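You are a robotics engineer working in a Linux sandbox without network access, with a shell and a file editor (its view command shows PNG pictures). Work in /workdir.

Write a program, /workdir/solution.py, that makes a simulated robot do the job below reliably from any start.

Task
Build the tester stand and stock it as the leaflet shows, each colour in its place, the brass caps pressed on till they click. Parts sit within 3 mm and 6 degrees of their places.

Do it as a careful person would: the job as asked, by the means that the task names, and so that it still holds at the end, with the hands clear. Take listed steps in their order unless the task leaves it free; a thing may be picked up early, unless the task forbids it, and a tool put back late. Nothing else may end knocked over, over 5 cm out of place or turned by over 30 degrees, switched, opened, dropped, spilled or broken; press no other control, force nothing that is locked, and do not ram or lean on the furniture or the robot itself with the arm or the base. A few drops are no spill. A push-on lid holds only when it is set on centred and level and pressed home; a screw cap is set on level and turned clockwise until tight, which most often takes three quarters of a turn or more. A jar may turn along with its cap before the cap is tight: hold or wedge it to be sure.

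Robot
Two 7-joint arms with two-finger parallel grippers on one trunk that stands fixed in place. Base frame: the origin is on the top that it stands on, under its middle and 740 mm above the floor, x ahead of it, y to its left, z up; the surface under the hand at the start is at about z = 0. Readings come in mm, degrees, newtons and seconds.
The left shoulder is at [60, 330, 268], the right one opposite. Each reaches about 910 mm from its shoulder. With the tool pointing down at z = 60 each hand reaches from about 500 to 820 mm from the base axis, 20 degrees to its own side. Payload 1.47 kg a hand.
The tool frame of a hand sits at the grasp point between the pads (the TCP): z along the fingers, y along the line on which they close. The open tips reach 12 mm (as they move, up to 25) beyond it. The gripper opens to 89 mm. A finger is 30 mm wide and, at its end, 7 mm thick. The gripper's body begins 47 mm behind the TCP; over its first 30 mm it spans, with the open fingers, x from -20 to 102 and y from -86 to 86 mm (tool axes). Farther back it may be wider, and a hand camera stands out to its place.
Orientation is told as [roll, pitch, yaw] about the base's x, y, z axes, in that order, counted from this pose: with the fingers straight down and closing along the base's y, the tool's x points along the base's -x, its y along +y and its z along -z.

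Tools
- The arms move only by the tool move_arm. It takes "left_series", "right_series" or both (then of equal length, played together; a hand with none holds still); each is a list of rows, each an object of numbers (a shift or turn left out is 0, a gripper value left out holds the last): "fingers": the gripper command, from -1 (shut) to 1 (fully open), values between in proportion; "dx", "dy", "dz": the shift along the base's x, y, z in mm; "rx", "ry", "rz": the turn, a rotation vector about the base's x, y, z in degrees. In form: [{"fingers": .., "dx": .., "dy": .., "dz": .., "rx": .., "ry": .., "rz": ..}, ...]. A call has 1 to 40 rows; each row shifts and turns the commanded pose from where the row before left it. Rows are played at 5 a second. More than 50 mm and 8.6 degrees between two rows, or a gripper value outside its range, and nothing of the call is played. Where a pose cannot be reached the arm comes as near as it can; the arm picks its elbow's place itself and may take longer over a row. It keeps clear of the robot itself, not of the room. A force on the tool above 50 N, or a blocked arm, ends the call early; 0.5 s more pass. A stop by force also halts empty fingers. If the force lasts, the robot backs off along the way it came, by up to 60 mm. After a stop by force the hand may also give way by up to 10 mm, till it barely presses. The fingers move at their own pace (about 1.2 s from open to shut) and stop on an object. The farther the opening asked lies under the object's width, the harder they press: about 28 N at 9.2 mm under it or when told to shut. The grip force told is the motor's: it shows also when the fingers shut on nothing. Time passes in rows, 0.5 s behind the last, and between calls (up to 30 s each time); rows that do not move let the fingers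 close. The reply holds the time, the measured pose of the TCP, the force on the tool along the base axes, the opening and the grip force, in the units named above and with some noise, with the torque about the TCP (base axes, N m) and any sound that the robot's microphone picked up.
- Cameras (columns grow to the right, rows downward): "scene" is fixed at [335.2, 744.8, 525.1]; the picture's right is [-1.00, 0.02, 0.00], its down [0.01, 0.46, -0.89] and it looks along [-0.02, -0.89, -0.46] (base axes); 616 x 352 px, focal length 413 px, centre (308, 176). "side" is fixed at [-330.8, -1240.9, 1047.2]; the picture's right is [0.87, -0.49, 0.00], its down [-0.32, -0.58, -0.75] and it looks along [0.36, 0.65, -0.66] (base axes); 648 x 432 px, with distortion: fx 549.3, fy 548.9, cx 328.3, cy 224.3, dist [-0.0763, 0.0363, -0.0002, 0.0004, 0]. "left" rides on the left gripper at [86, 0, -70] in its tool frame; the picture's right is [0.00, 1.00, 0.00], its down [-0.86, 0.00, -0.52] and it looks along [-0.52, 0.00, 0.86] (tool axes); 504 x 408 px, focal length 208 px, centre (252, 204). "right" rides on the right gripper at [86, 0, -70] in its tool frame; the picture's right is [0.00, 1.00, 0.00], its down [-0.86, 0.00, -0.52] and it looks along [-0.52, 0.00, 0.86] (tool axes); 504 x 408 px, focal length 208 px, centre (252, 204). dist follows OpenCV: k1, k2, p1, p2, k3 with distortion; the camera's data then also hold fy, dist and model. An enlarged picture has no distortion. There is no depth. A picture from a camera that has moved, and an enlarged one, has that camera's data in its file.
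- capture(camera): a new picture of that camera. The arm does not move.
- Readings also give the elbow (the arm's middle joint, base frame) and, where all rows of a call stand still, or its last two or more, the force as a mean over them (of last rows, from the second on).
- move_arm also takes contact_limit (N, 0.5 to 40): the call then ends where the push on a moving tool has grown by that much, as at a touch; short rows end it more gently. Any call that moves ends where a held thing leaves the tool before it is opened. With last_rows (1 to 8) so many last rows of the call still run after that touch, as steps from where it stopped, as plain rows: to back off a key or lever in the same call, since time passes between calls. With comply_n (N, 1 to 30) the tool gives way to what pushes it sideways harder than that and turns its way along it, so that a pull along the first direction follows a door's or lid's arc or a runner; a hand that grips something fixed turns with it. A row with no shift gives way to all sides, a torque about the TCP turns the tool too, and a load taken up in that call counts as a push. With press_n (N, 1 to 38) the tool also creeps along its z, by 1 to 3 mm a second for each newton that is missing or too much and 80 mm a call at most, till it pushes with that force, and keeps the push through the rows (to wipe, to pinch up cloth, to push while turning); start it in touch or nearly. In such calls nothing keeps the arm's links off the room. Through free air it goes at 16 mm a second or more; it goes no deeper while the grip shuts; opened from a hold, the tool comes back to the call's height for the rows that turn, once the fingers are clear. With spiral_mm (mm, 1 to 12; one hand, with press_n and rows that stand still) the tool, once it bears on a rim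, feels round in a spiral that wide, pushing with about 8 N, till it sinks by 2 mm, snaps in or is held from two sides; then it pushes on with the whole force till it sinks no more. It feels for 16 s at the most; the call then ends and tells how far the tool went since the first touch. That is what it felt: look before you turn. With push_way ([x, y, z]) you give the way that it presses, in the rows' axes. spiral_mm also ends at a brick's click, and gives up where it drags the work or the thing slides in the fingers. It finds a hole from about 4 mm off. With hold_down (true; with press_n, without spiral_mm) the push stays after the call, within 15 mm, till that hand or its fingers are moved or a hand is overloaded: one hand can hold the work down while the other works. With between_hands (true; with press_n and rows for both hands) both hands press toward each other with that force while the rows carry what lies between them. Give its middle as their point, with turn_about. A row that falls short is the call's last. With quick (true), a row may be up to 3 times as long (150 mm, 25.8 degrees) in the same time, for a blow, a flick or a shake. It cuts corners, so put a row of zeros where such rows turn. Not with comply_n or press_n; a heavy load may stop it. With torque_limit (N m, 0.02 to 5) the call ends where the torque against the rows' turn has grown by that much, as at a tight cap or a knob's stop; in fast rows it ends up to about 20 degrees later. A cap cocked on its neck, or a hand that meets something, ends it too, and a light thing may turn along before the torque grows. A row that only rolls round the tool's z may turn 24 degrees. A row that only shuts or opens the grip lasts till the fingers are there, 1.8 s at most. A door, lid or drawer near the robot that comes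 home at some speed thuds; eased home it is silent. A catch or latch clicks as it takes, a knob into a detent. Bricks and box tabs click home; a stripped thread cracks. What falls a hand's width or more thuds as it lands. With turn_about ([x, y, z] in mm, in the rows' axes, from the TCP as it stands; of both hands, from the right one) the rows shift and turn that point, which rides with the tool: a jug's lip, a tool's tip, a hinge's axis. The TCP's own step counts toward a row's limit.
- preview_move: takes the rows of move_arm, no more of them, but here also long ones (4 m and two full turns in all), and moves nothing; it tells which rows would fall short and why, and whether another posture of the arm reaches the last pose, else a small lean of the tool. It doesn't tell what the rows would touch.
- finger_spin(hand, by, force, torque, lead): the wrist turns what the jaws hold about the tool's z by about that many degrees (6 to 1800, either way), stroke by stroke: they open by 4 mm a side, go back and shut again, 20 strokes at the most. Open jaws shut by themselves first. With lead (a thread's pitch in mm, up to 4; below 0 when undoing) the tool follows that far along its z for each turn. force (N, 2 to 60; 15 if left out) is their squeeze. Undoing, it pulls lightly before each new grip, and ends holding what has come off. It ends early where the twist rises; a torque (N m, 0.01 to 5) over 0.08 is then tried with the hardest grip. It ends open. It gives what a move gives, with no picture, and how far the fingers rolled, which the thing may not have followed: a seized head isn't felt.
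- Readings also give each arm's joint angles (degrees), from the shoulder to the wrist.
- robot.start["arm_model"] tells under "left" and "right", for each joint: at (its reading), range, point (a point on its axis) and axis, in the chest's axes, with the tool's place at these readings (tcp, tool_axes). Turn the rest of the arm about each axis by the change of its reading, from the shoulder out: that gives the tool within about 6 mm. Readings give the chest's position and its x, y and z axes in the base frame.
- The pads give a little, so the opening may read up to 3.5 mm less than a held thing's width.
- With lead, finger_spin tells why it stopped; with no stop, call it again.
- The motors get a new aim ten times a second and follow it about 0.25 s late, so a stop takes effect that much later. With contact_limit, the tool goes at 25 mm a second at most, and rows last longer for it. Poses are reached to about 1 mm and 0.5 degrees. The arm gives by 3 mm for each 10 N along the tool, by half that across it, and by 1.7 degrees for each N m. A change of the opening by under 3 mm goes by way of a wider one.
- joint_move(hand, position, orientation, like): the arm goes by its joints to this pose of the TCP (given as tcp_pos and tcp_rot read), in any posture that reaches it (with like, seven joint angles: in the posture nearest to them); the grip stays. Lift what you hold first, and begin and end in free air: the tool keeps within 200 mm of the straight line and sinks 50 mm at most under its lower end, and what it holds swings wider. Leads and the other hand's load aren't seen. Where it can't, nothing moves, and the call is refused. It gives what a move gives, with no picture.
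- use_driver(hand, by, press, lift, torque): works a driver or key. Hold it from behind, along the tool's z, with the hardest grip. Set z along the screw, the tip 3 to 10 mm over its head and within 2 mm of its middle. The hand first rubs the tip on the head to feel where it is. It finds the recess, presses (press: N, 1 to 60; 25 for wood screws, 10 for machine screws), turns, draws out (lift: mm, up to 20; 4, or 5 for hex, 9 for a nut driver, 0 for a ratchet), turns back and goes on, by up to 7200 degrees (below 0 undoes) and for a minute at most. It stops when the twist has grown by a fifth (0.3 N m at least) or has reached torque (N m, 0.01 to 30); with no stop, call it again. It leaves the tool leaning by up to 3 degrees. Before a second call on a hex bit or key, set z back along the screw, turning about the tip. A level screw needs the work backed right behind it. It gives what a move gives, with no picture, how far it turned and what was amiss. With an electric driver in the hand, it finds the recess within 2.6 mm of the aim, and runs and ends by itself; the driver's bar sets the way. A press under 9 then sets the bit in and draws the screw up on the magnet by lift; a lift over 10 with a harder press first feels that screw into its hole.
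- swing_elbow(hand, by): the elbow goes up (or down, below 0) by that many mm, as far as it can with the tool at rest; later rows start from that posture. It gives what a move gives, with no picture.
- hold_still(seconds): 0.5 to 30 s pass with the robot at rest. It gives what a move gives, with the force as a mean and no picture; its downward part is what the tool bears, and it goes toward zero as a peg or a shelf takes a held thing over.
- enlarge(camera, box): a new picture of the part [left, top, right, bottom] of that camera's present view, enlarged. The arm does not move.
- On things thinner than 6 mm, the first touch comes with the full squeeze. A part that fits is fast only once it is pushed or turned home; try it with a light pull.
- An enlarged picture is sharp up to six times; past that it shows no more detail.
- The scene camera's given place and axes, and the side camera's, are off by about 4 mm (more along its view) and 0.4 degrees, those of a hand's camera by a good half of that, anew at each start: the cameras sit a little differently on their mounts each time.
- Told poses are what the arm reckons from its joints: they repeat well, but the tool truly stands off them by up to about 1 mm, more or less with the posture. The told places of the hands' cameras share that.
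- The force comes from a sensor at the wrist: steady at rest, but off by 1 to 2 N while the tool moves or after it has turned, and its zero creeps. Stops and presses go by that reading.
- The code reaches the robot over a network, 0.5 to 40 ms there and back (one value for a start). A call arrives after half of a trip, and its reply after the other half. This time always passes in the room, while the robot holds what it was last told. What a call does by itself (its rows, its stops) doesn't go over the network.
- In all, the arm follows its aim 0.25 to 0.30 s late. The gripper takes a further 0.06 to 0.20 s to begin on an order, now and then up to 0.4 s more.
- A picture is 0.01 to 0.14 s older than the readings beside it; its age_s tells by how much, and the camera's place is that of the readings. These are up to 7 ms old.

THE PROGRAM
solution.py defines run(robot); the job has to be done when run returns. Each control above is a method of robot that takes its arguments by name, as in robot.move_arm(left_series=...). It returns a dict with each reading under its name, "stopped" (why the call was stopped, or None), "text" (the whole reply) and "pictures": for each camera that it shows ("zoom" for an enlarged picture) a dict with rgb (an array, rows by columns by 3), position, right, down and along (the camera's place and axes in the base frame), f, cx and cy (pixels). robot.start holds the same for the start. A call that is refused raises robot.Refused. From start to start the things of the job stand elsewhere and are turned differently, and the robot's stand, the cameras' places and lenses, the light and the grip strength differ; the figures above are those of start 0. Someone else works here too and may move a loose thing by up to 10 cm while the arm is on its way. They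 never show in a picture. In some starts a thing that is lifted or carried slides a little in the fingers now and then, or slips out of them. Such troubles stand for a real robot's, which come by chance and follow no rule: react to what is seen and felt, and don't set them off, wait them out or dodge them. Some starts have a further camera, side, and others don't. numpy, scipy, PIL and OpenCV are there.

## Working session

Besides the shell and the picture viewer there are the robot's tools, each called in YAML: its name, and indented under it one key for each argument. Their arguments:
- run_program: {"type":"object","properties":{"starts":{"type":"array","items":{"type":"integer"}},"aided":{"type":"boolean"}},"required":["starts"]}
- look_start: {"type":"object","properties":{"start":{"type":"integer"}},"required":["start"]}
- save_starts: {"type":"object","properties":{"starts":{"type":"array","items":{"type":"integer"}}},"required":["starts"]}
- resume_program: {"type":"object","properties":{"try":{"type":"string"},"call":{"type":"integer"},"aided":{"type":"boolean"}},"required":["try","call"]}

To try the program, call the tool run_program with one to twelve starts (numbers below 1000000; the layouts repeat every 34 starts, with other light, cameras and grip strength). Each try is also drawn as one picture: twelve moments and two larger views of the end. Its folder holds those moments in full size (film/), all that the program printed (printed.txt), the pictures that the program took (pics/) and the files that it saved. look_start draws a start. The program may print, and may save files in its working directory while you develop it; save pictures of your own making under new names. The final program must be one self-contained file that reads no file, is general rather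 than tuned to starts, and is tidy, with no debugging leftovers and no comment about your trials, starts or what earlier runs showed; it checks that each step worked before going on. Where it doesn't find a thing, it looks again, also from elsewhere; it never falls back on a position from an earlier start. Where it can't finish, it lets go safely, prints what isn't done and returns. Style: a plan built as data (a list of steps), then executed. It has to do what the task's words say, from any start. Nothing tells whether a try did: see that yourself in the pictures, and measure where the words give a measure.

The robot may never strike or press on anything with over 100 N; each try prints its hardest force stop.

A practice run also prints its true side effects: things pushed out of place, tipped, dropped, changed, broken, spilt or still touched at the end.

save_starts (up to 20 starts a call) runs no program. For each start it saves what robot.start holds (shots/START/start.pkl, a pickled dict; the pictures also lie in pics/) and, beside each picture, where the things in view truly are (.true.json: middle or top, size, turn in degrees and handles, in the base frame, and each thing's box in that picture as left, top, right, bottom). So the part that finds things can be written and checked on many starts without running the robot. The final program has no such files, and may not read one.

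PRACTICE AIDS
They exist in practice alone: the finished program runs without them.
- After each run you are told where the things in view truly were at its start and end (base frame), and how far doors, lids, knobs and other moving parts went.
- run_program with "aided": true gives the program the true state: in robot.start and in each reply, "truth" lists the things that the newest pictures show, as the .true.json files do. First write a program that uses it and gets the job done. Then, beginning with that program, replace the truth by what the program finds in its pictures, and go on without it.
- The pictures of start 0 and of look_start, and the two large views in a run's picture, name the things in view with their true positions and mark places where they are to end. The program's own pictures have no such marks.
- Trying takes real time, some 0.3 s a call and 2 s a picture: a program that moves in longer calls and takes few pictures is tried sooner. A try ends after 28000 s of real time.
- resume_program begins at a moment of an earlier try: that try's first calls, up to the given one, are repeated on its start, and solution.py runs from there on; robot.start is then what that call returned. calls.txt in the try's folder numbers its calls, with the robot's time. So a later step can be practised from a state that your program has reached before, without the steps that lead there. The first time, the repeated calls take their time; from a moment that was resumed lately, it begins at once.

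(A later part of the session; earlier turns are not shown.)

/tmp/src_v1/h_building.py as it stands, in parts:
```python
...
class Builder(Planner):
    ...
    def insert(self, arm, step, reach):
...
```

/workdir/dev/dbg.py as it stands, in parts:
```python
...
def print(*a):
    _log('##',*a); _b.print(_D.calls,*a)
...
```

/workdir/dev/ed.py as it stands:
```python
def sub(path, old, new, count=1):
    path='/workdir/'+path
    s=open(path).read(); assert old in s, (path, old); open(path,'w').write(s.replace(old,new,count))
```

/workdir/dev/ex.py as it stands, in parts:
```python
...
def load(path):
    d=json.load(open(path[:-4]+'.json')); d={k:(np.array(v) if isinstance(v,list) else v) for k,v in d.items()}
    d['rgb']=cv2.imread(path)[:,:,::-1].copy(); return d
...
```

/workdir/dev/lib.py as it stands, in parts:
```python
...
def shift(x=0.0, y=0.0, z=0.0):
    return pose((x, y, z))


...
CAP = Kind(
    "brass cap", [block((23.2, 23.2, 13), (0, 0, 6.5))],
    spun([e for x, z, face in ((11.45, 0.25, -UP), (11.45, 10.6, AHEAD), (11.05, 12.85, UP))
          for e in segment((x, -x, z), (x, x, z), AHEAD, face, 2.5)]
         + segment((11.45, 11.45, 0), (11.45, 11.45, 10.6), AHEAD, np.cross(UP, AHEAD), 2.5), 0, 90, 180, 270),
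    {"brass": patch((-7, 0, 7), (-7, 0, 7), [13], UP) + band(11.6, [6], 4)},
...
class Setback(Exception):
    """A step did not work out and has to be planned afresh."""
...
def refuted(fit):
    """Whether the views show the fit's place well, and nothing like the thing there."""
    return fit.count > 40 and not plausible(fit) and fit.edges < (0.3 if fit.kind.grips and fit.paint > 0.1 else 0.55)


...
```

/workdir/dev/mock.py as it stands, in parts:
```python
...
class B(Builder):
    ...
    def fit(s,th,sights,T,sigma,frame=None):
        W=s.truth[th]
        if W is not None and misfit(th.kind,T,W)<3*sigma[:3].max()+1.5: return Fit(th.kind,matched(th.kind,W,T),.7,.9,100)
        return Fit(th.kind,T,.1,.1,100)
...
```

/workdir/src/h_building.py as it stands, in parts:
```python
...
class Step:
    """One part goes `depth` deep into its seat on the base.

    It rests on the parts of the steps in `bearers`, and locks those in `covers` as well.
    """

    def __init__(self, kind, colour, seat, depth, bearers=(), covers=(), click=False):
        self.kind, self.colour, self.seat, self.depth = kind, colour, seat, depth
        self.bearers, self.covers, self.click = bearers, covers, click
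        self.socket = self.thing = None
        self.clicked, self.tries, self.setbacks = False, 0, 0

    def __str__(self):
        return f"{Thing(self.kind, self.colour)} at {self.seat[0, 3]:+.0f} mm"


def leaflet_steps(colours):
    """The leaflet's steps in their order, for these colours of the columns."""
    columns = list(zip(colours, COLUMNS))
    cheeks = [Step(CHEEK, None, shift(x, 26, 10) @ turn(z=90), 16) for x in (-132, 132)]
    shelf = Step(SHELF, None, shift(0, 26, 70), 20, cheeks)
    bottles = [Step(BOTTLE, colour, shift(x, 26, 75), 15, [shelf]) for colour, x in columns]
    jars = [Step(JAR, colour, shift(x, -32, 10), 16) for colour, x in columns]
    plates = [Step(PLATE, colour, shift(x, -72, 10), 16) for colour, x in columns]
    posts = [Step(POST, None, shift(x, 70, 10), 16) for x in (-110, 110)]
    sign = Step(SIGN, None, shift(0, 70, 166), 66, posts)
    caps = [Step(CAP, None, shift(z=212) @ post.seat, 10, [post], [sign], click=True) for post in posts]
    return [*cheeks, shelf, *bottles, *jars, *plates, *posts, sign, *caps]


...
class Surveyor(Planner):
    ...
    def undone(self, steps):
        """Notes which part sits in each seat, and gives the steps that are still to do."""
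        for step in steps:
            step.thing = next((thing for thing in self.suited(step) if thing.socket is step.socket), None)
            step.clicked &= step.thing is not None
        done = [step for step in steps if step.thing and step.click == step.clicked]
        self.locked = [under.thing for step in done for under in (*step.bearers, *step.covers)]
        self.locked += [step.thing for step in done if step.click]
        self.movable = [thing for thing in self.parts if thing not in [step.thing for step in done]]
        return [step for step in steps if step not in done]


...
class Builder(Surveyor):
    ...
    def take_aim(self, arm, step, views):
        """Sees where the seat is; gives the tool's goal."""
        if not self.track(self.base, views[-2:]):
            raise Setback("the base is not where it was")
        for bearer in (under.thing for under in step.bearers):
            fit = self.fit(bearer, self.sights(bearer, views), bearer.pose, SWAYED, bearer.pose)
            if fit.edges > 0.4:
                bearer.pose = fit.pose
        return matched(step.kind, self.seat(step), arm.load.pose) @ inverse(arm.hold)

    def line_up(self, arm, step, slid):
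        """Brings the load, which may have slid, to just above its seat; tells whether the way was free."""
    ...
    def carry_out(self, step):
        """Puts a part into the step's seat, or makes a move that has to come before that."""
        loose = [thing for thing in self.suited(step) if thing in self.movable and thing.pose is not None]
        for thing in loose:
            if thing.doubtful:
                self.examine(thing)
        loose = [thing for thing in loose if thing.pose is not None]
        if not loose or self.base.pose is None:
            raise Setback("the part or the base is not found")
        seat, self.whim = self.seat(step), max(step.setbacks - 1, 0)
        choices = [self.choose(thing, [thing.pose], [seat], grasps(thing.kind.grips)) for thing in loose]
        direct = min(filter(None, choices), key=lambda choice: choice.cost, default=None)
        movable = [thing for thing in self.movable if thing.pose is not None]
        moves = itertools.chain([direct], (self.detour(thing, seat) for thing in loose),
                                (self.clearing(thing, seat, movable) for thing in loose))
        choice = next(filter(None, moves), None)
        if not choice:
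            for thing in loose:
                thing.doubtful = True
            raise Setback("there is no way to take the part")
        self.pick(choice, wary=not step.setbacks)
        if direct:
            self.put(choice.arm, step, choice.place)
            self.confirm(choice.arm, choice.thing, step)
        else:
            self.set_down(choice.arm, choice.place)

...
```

```bash
cd /workdir && grep -E "PICK|SINK|##|EXAM|TEXT|stopped|REFUSED" runs/023_start13/log.txt | grep -v "force on the tool changed" | head -24 | cut -c1-220; awk '$1>=12 && $1<=50' runs/023_start13/log.txt | grep -E "play|fit|swing" | cut -c1-170
```

```text
   2    0 PICK brass cap [378. 206.  16.] tilt 0 right 0.5 w23.2 lean 0 to [351. -10. 229.] tilt 0
  18  842    TEXT heard: snap
  20  844 SINK brass cap at -110 mm True proud 0.2 calls 3 at [1.  0.9 0.1 0.1 0.  0.5]
  24  847 PICK brass cap [286. 220.  16.] tilt 0 right 0.4 w23.2 lean 0 to [ 351. -229.  228.] tilt 0
  42  873 SINK brass cap at +110 mm False proud -14.6 calls 3 at [ -0.4   0.1 -14.6  -0.1  -0.    0.2]
  54  886 SINK brass cap at +110 mm False proud -15.2 calls 3 at [  0.1  -0.2 -15.2  -0.1   0.1   0.1]
  66  898 SINK brass cap at +110 mm False proud -14.0 calls 3 at [  0.4   0.1 -14.   -0.1  -0.1   0.2]
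  78  911 SINK brass cap at +110 mm False proud -14.4 calls 3 at [ -0.   -0.3 -14.4  -0.1   0.    0.2]
  82  915 ## brass cap at +110 mm: the brass cap does not go in
  94  936 PICK brass cap [ 478. -166.   15.] tilt 0 right 0.8 w23.2 lean 0 to [ 351. -230.  229.] tilt 0
 111  964 SINK brass cap at +110 mm False proud -15.8 calls 3 at [  0.   -0.4 -15.8   0.   -0.    0. ]
 123  976 SINK brass cap at +110 mm False proud -14.8 calls 3 at [  0.3   0.3 -14.8   0.   -0.   -0. ]
 135  989 SINK brass cap at +110 mm False proud -15.6 calls 3 at [  0.1   0.  -15.6   0.1  -0.    0. ]
 147 1002 SINK brass cap at +110 mm False proud -15.4 calls 3 at [  0.1   0.6 -15.4   0.1  -0.   -0. ]
 151 1006 ## brass cap at +110 mm: the brass cap does not go in
 164 1022 PICK brass cap [ 482. -164.   15.] tilt 0 right 1.2 w23.2 lean 0 to [ 351. -230.  229.] tilt 0
 181 1044 SINK brass cap at +110 mm False proud -14.3 calls 3 at [ -0.1   0.1 -14.3   0.2   0.1   0. ]
 193 1056 SINK brass cap at +110 mm False proud -13.5 calls 3 at [ -0.   -0.3 -13.5  -0.2  -0.3  -0.1]
 205 1068 SINK brass cap at +110 mm False proud -14.1 calls 3 at [ -0.7   0.3 -14.1  -0.1   0.2   0.1]
 218 1082 SINK brass cap at +110 mm False proud -16.0 calls 3 at [ -0.4  -0.5 -16.   -0.2  -0.2   0. ]
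 222 1086 ## brass cap at +110 mm: the brass cap does not go in
 251 1139 PICK brass cap [ 479. -166.    7.] tilt 0 right 1.2 w23.2 lean 0 to [ 351. -229.  229.] tilt 0
 269 1170 SINK brass cap at +110 mm False proud -14.5 calls 3 at [ -0.4   0.  -14.5   0.2   0.2   0.1]
 281 1182 SINK brass cap at +110 mm False proud -15.4 calls 3 at [  0.2  -0.4 -15.4  -0.2  -0.2   0.1]
  12  835   swing r [16, -10, 29, 115, 5, 74, -46] [351. -10. 300.] dq 1
  14  835   fit brass cap [13, 14] 76/94 n63 GRIPPED [-0.2  0.  -0.1  0.   0.1 -0. ] 
  14  835   fit brass cap [13, 14] 77/94 n63 SLID [-0.4  0.   0.   0.   0.3 -0.1] 
  14  835   fit brass cap [13, 14] 79/94 n63 SLIPPED [-0.1 -0.  -0.3  0.   1.1 -0.2] 
  14  835   fit base [13, 14] 69/91 n236 FIRM [-0.1  0.6 -0.1  0.1 -0.  -0. ] 
  14  835   fit base [13, 14] 69/91 n236 FLAT [-0.1  0.6 -0.   0.1 -0.  -0. ] 
  14  835   fit forked post [13, 14] 67/44 n178 SWAYED [ 0.2  0.3 -0.  -0.   0.3  0.3] 
  15  838   play r 2 [  0.3  -0.8 -35.1   0.3  -0.    1.2] w23.2 F [ 0.2  0.1 -0.1] err [ 0.1  0.1  0.5 -0.2  0.  -0.3] moved [  0.6  -0.3 -34.6] 
  17  838   fit base [16, 17] 65/82 n184 FIRM [ 0.1 -0.4  0.2  0.   0.  -0. ] 
  17  838   fit base [16, 17] 65/82 n184 FLAT [ 0.1 -0.4  0.2  0.  -0.  -0. ] 
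  17  838   fit forked post [13, 14, 16, 17] 68/71 n278 SWAYED [ 0.3  0.3 -0.   0.   0.3  0.2] 
  18  842   play r 17 [  0.    0.  -16.5   0.    0.    0. ] w23.2 F [-0.2 -0.1 -0.8] err [0. 0. 0. 0. 0. 0.] moved [  0.1  -0.4 -14.9] stopped in row 17 (right hand): the
  19  843   play r 4 [0. 0. 0. 0. 0. 0.] w23.2 F [-0.8 -1.2  7.9] err [0. 0. 0. 0. 0. 0.] moved [ 0.3  0.9 -0.5] 
  21  845   play r 1 [0. 0. 0. 0. 0. 0.] w31.2 F [-0.4  0.   0. ] err [-0.1  0.  -0.1  0.   0.   0. ] moved [-0.1  0.  -0.1] 
  22  847   play r 5 [ 0.  0. 50.  0.  0.  0.] w31.2 F [ 0.  -0.1 -0.3] err [-0.3 -0.1  0.2  0.1 -0.1 -0. ] moved [-0.2 -0.1 50.3] 
  24  847   fit base [23, 24] 65/89 n234 FIRM [ 0.2  0.5  0.   0.1 -0.  -0. ] 
  24  847   fit base [23, 24] 65/89 n235 FLAT [ 0.2  0.5  0.1  0.1 -0.  -0. ] 
  25  849   swing r [67, 28, 0, 91, 0, 61, -69] [286. 221. 156.] dq 2
  26  849   fit board [26] 77/95 n119 STILL [ 0.4  0.5 -0.4  0.1  0.  -0. ] 
  27  849   fit brass cap [27] 74/87 n55 STILL [ 1.8  0.6  0.3 -0.   0.  -0.4] 
  27  849   fit brass cap [27] 74/87 n55 LOOSE [ 1.7  0.9  1.  -0.5  0.2 -0.5] 
  27  849   fit brass cap [27] 75/87 n55 STANDING [ 0.4 -0.2  0.1 -0.  -0.   0.2] 
  28  854   play r 4 [  2.2   0.6 -98.2  -0.    0.   -0.3] w39.2 F [-0.2  0.1  0.1] err [-0.5 -0.4 -0.5 -0.1  0.1  0.3] moved [  2.   -0.5 -98.8] 
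  29  854   fit brass cap [29] 74/86 n54 STILL [-0.5 -0.1  0.1 -0.  -0.  -0.1] 
  29  854   fit brass cap [29] 75/86 n54 LOOSE [-1.1  0.3  1.1 -0.6  0.2 -0.4] 
  29  854   fit brass cap [29] 74/86 n54 STANDING [ 0.5 -0.4  0.2 -0.  -0.   0.3] 
  29  854   fit brass cap [27, 29] 77/90 n109 STILL [ 0.3 -0.  -0.1 -0.  -0.  -0. ] 
  29  854   fit brass cap [27, 29] 77/91 n109 LOOSE [ 0.3 -0.2 -0.2 -1.  -0.1 -0.2] 
  29  854   fit brass cap [27, 29] 77/90 n109 STANDING [ 0.   0.1 -0.  -0.  -0.   0.2] 
  30  856   play r 8 [ -0.3  -0.2 -22.1  -0.   -0.   -0.1] w39.2 F [-0.1 -0.2  0.2] err [-0.   0.4 -0.6  0.   0.2 -0.1] moved [  0.2   0.6 -22.2] 
  31  857   play r 1 [0. 0. 0. 0. 0. 0.] w22.8 F [ 0.  -0.1  0.4] err [-0.   0.5 -0.4  0.   0.2 -0.1] moved [0.  0.1 0.2] 
  32  860   play r 8 [  0.   0. 120.   0.   0.   0.] w22.8 F [ 0.   0.  -0.4] err [ 0.6  0.1  0.1  0.1  0.1 -0.1] moved [  0.6  -0.4 120.5] 
  33  861   swing r [52, 5, 9, 103, -1, 72, -18] [304. 108. 277.] dq 2
  34  865   swing r [19, -34, 0, 136, 0, 78, 109] [ 351. -230.  299.] dq 2
  36  865   fit brass cap [35, 36] 68/94 n59 GRIPPED [-0.1 -0.  -0.2 -0.  -0.1 -0. ] 
  36  865   fit brass cap [35, 36] 69/94 n59 SLID [ 0.   0.  -0.3 -0.  -0.2 -0. ] 
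  36  865   fit brass cap [35, 36] 70/94 n62 SLIPPED [-0.3  0.   0.2 -0.  -1.3  0. ] 
  36  865   fit base [35, 36] 73/76 n243 FIRM [-0.1 -0.9  0.3 -0.1  0.  -0.1] 
  36  865   fit base [35, 36] 74/76 n244 FLAT [-0.1 -1.   0.5 -0.1 -0.  -0.1] 
  36  865   fit forked post [35, 36] 22/24 n164 SWAYED [ 0.2  0.1 -0.  -0.   0.2  0.1] BAD
  37  867   play r 2 [ -0.3  -0.5 -34.7  -0.2   0.   -0.1] w22.8 F [ 0.4  0.5 -0.2] err [-0.1 -0.4  0.5  0.1  0.1  0.2] moved [ -0.2  -0.9 -34.3] 
  39  867   fit base [38, 39] 67/61 n183 FIRM [-0.1 -0.2  0.2  0.   0.  -0. ] 
  39  867   fit base [38, 39] 67/61 n185 FLAT [-0.  -0.3  0.4 -0.   0.  -0. ] 
  39  867   fit forked post [35, 36, 38, 39] 23/41 n274 SWAYED [-0.3  0.1 -0.  -0.  -0.2  0.3] BAD
  40  871   play r 17 [  0.    0.  -16.8   0.    0.    0. ] w22.8 F [-0.1 -0.2 -0.2] err [ 0.2 -0.  -0.4  0.1  0.2  0.2] moved [  0.3   0.4 -17.7] 
  41  872   play r 4 [0. 0. 0. 0. 0. 0.] w22.8 F [-0.2 -0.2 -0.3] err [0. 0. 0. 0. 0. 0.] moved [ -0.1  -0.2 -13. ] 
  44  873   fit brass cap [43, 44] 62/91 n50 GRIPPED [ 0.1  0.   0.  -0.  -0.1  0. ] 
  44  873   fit brass cap [43, 44] 62/91 n50 SLID [ 0.2 -0.  -0.1 -0.  -0.3  0. ] 
  44  873   fit brass cap [43, 44] 64/91 n49 SLIPPED [-0.2  0.   0.4 -0.  -2.2  0.2] 
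  45  876   play r 10 [ 0.   0.  27.6 -0.  -0.1 -0.1] w22.8 F [-0.1 -0.1 -0.5] err [-0.6  0.2  0.2  0.   0.1  0.1] moved [-0.6  0.2 27.8] 
  46  878   play r 4 [ 0.  0. 30.  0.  0.  0.] w22.8 F [ 0.   0.  -0.4] err [ 0.  -0.1  0.3  0.   0.1  0.1] moved [ 0.6 -0.3 30.1] 
  48  878   fit brass cap [47, 48] 68/95 n62 GRIPPED [ 0.   0.  -0.  -0.  -0.1  0.1] 
  48  878   fit brass cap [47, 48] 69/95 n62 SLID [ 0.1  0.  -0.1 -0.  -0.3  0.1] 
  48  878   fit brass cap [47, 48] 71/95 n63 SLIPPED [-0.3  0.   0.5 -0.  -1.4  0.1] 
  48  878   fit base [47, 48] 71/72 n236 FIRM [-0.2 -0.1  0.3 -0.1  0.   0. ] 
  48  878   fit base [47, 48] 71/72 n234 FLAT [-0.2 -0.2  0.4 -0.1  0.   0. ] 
  48  878   fit forked post [47, 48] 24/29 n159 SWAYED [-0.3  0.3 -0.  -0.1 -0.1  0.3] BAD
  49  880   play r 1 [ -0.4  -0.1 -27.7  -0.1  -0.    0.1] w22.8 F [0.5 0.1 0. ] err [-0.1  0.   0.4  0.2  0.1  0. ] moved [ -0.5   0.  -27.6] 
```

View /workdir/runs/023_start13/film.png

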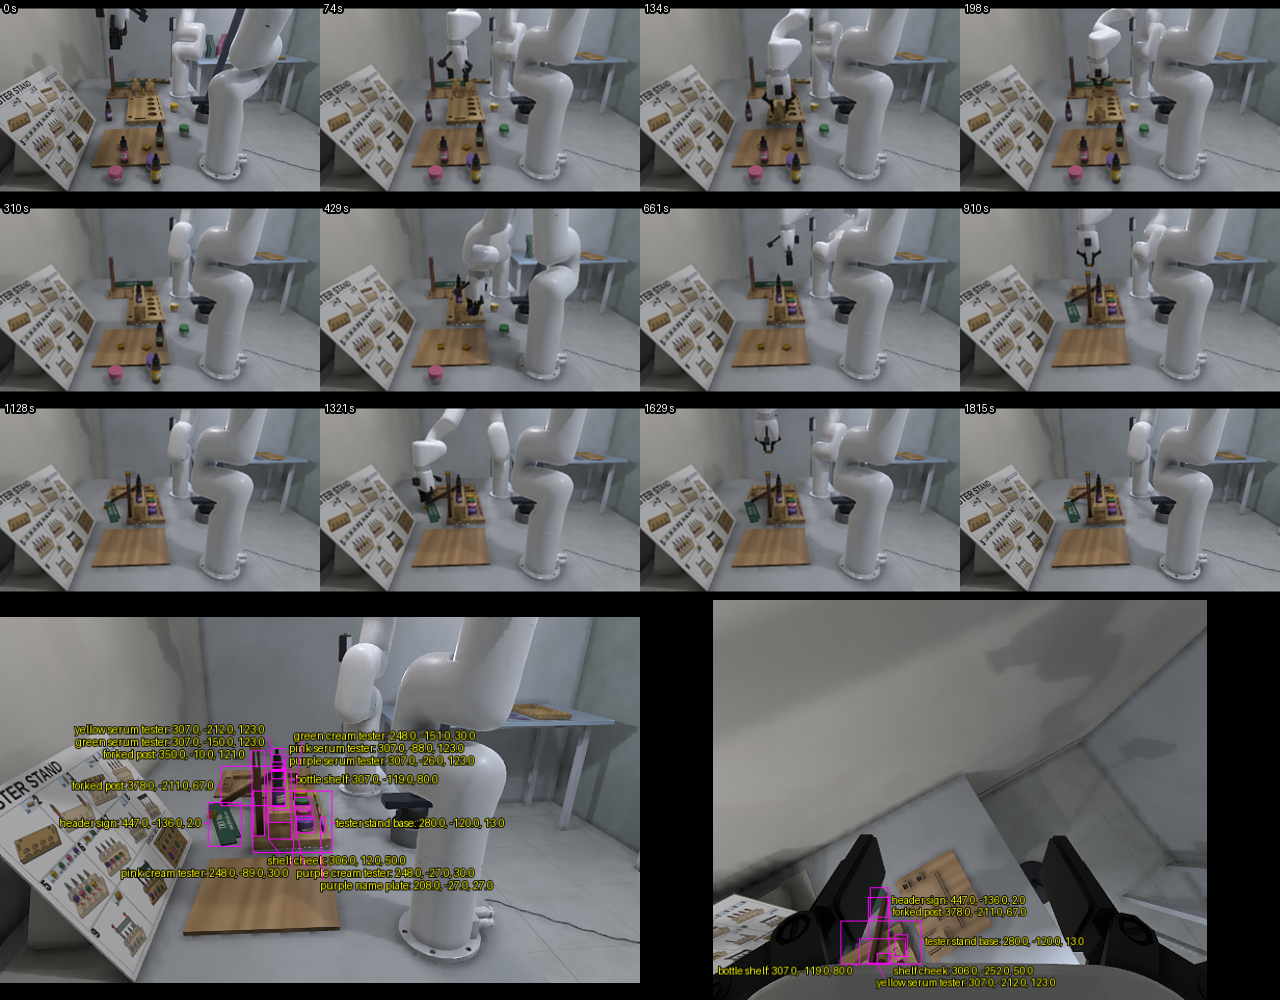

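```bash
cd /workdir && python - <<'E'
import pickle
L=pickle.load(open('/workdir/runs/023_start13/looks.pkl','rb'))
for l in L[:12:3]:
    print(l['n'],[(t['centre'],t['tilt']) for t in l['truth'] if t['name'] in('header sign','forked post')])
E
cat runs/023_start13/printed.txt | head -3; grep -n -i "stop" runs/023_start13/calls.txt | head; sed -n '440,444p;498,506p' runs/023_start13/calls.txt;  sed -n '440,444p' runs/022_start13/calls.txt; ls runs/023_start13 runs/023_start13/film
```

```text
5 [([350.0, -10.0, 121.0], 0), ([378.0, -211.0, 67.0], 57), ([446.0, -137.0, 2.0], 90)]
13 [([350.0, -10.0, 121.0], 0), ([378.0, -211.0, 67.0], 57), ([446.0, -137.0, 2.0], 90)]
17 [([350.0, -10.0, 121.0], 0), ([378.0, -211.0, 67.0], 57), ([446.0, -137.0, 2.0], 90)]
26 [([350.0, -10.0, 121.0], 0), ([378.0, -211.0, 67.0], 57), ([446.0, -137.0, 2.0], 90)]
82 brass cap at +110 mm: the brass cap does not go in
151 brass cap at +110 mm: the brass cap does not go in
222 brass cap at +110 mm: the brass cap does not go in
440 723.9 s capture
441 723.9 s enlarge
442 730.5 s move_arm
443 730.5 s capture
444 730.5 s enlarge
498 810.7 s move_arm
499 811.5 s joint_move
500 813.0 s move_arm
501 814.8 s move_arm
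502 814.8 s capture
503 814.8 s enlarge
504 814.9 s capture
505 814.9 s capture
506 818.5 s joint_move
440 731.3 s capture
441 731.4 s enlarge
442 737.9 s move_arm
443 737.9 s capture
444 737.9 s enlarge
runs/023_start13:
calls.txt
film
film.png
log.txt
looks.pkl
pics
printed.txt
solution.py

runs/023_start13/film:
00_0s.png
01_74s.png
02_134s.png
03_198s.png
04_310s.png
05_429s.png
06_661s.png
07_910s.png
08_1128s.png
09_1321s.png
10_1629s.png
11_1815s.png
```

```bash
cd /workdir && python - <<'E'
import sys; sys.path.insert(0,'dev')
from ed import sub
H='src/h_building.py'
sub(H,'''    It rests on the parts of the steps in `bearers`, and locks those in `covers` as well.
    """

    def __init__(self, kind, colour, seat, depth, bearers=(), covers=(), click=False):
        self.kind, self.colour, self.seat, self.depth = kind, colour, seat, depth
        self.bearers, self.covers, self.click = bearers, covers, click
''','''    It rests on the parts of the steps in `bearers`; those of the steps in `lids` shut its way in.
    """

    def __init__(self, kind, colour, seat, depth, bearers=(), click=False):
        self.kind, self.colour, self.seat, self.depth = kind, colour, seat, depth
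        self.bearers, self.click, self.lids = bearers, click, ()
''')
sub(H,'''    caps = [Step(CAP, None, shift(z=212) @ post.seat, 10, [post], [sign], click=True) for post in posts]
''','''    caps = sign.lids = [Step(CAP, None, shift(z=212) @ post.seat, 10, [post], click=True) for post in posts]
''')
sub(H,'''        self.locked = [under.thing for step in done for under in (*step.bearers, *step.covers)]
        self.locked += [step.thing for step in done if step.click]
''','''        self.locked = [fast.thing for step in done for fast in ([step] if step.click else step.bearers)]
''')
sub(H,'''            if fit.edges > 0.4:
                bearer.pose = fit.pose
''','''            if fit.edges > 0.4:
                bearer.pose = fit.pose
            elif fit.edges < 0.3 and refuted(fit):
                raise Setback(f"the {bearer} is not where it was")
''')
sub(H,'''        loose = [thing for thing in loose if thing.pose is not None]
        if not loose or self.base.pose is None:
            raise Setback("the part or the base is not found")
''','''        loose = [thing for thing in loose if thing.pose is not None]
        if not step.click and any(thing.socket is step.socket for thing in loose):
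            return
        if not loose or self.base.pose is None:
            raise Setback("the part or the base is not found")
        if any(lid.clicked for lid in step.lids):
            raise Setback("the way into the seat is shut")
''')
E
sed -i 's/cap=850/cap=1000/' dev/dbg.py; ./build.sh; python dev/mock.py 2:0 14:5 | cut -c1-300; ./build.sh dev/dbg.py
```

```text
2:0 510 calls 10s 20 moves ['The stand is built and stocked.']
14:5 384 calls 18s 7 moves ['pink serum bottle at -31 mm: the pink serum bottle slipped out of the fingers', 'pink serum bottle at -31 mm: there is no way to take the part', 'pink serum bottle at -31 mm: there is no way to take the part', 'pink serum bottle at -31 mm: there is no way to take the par
```

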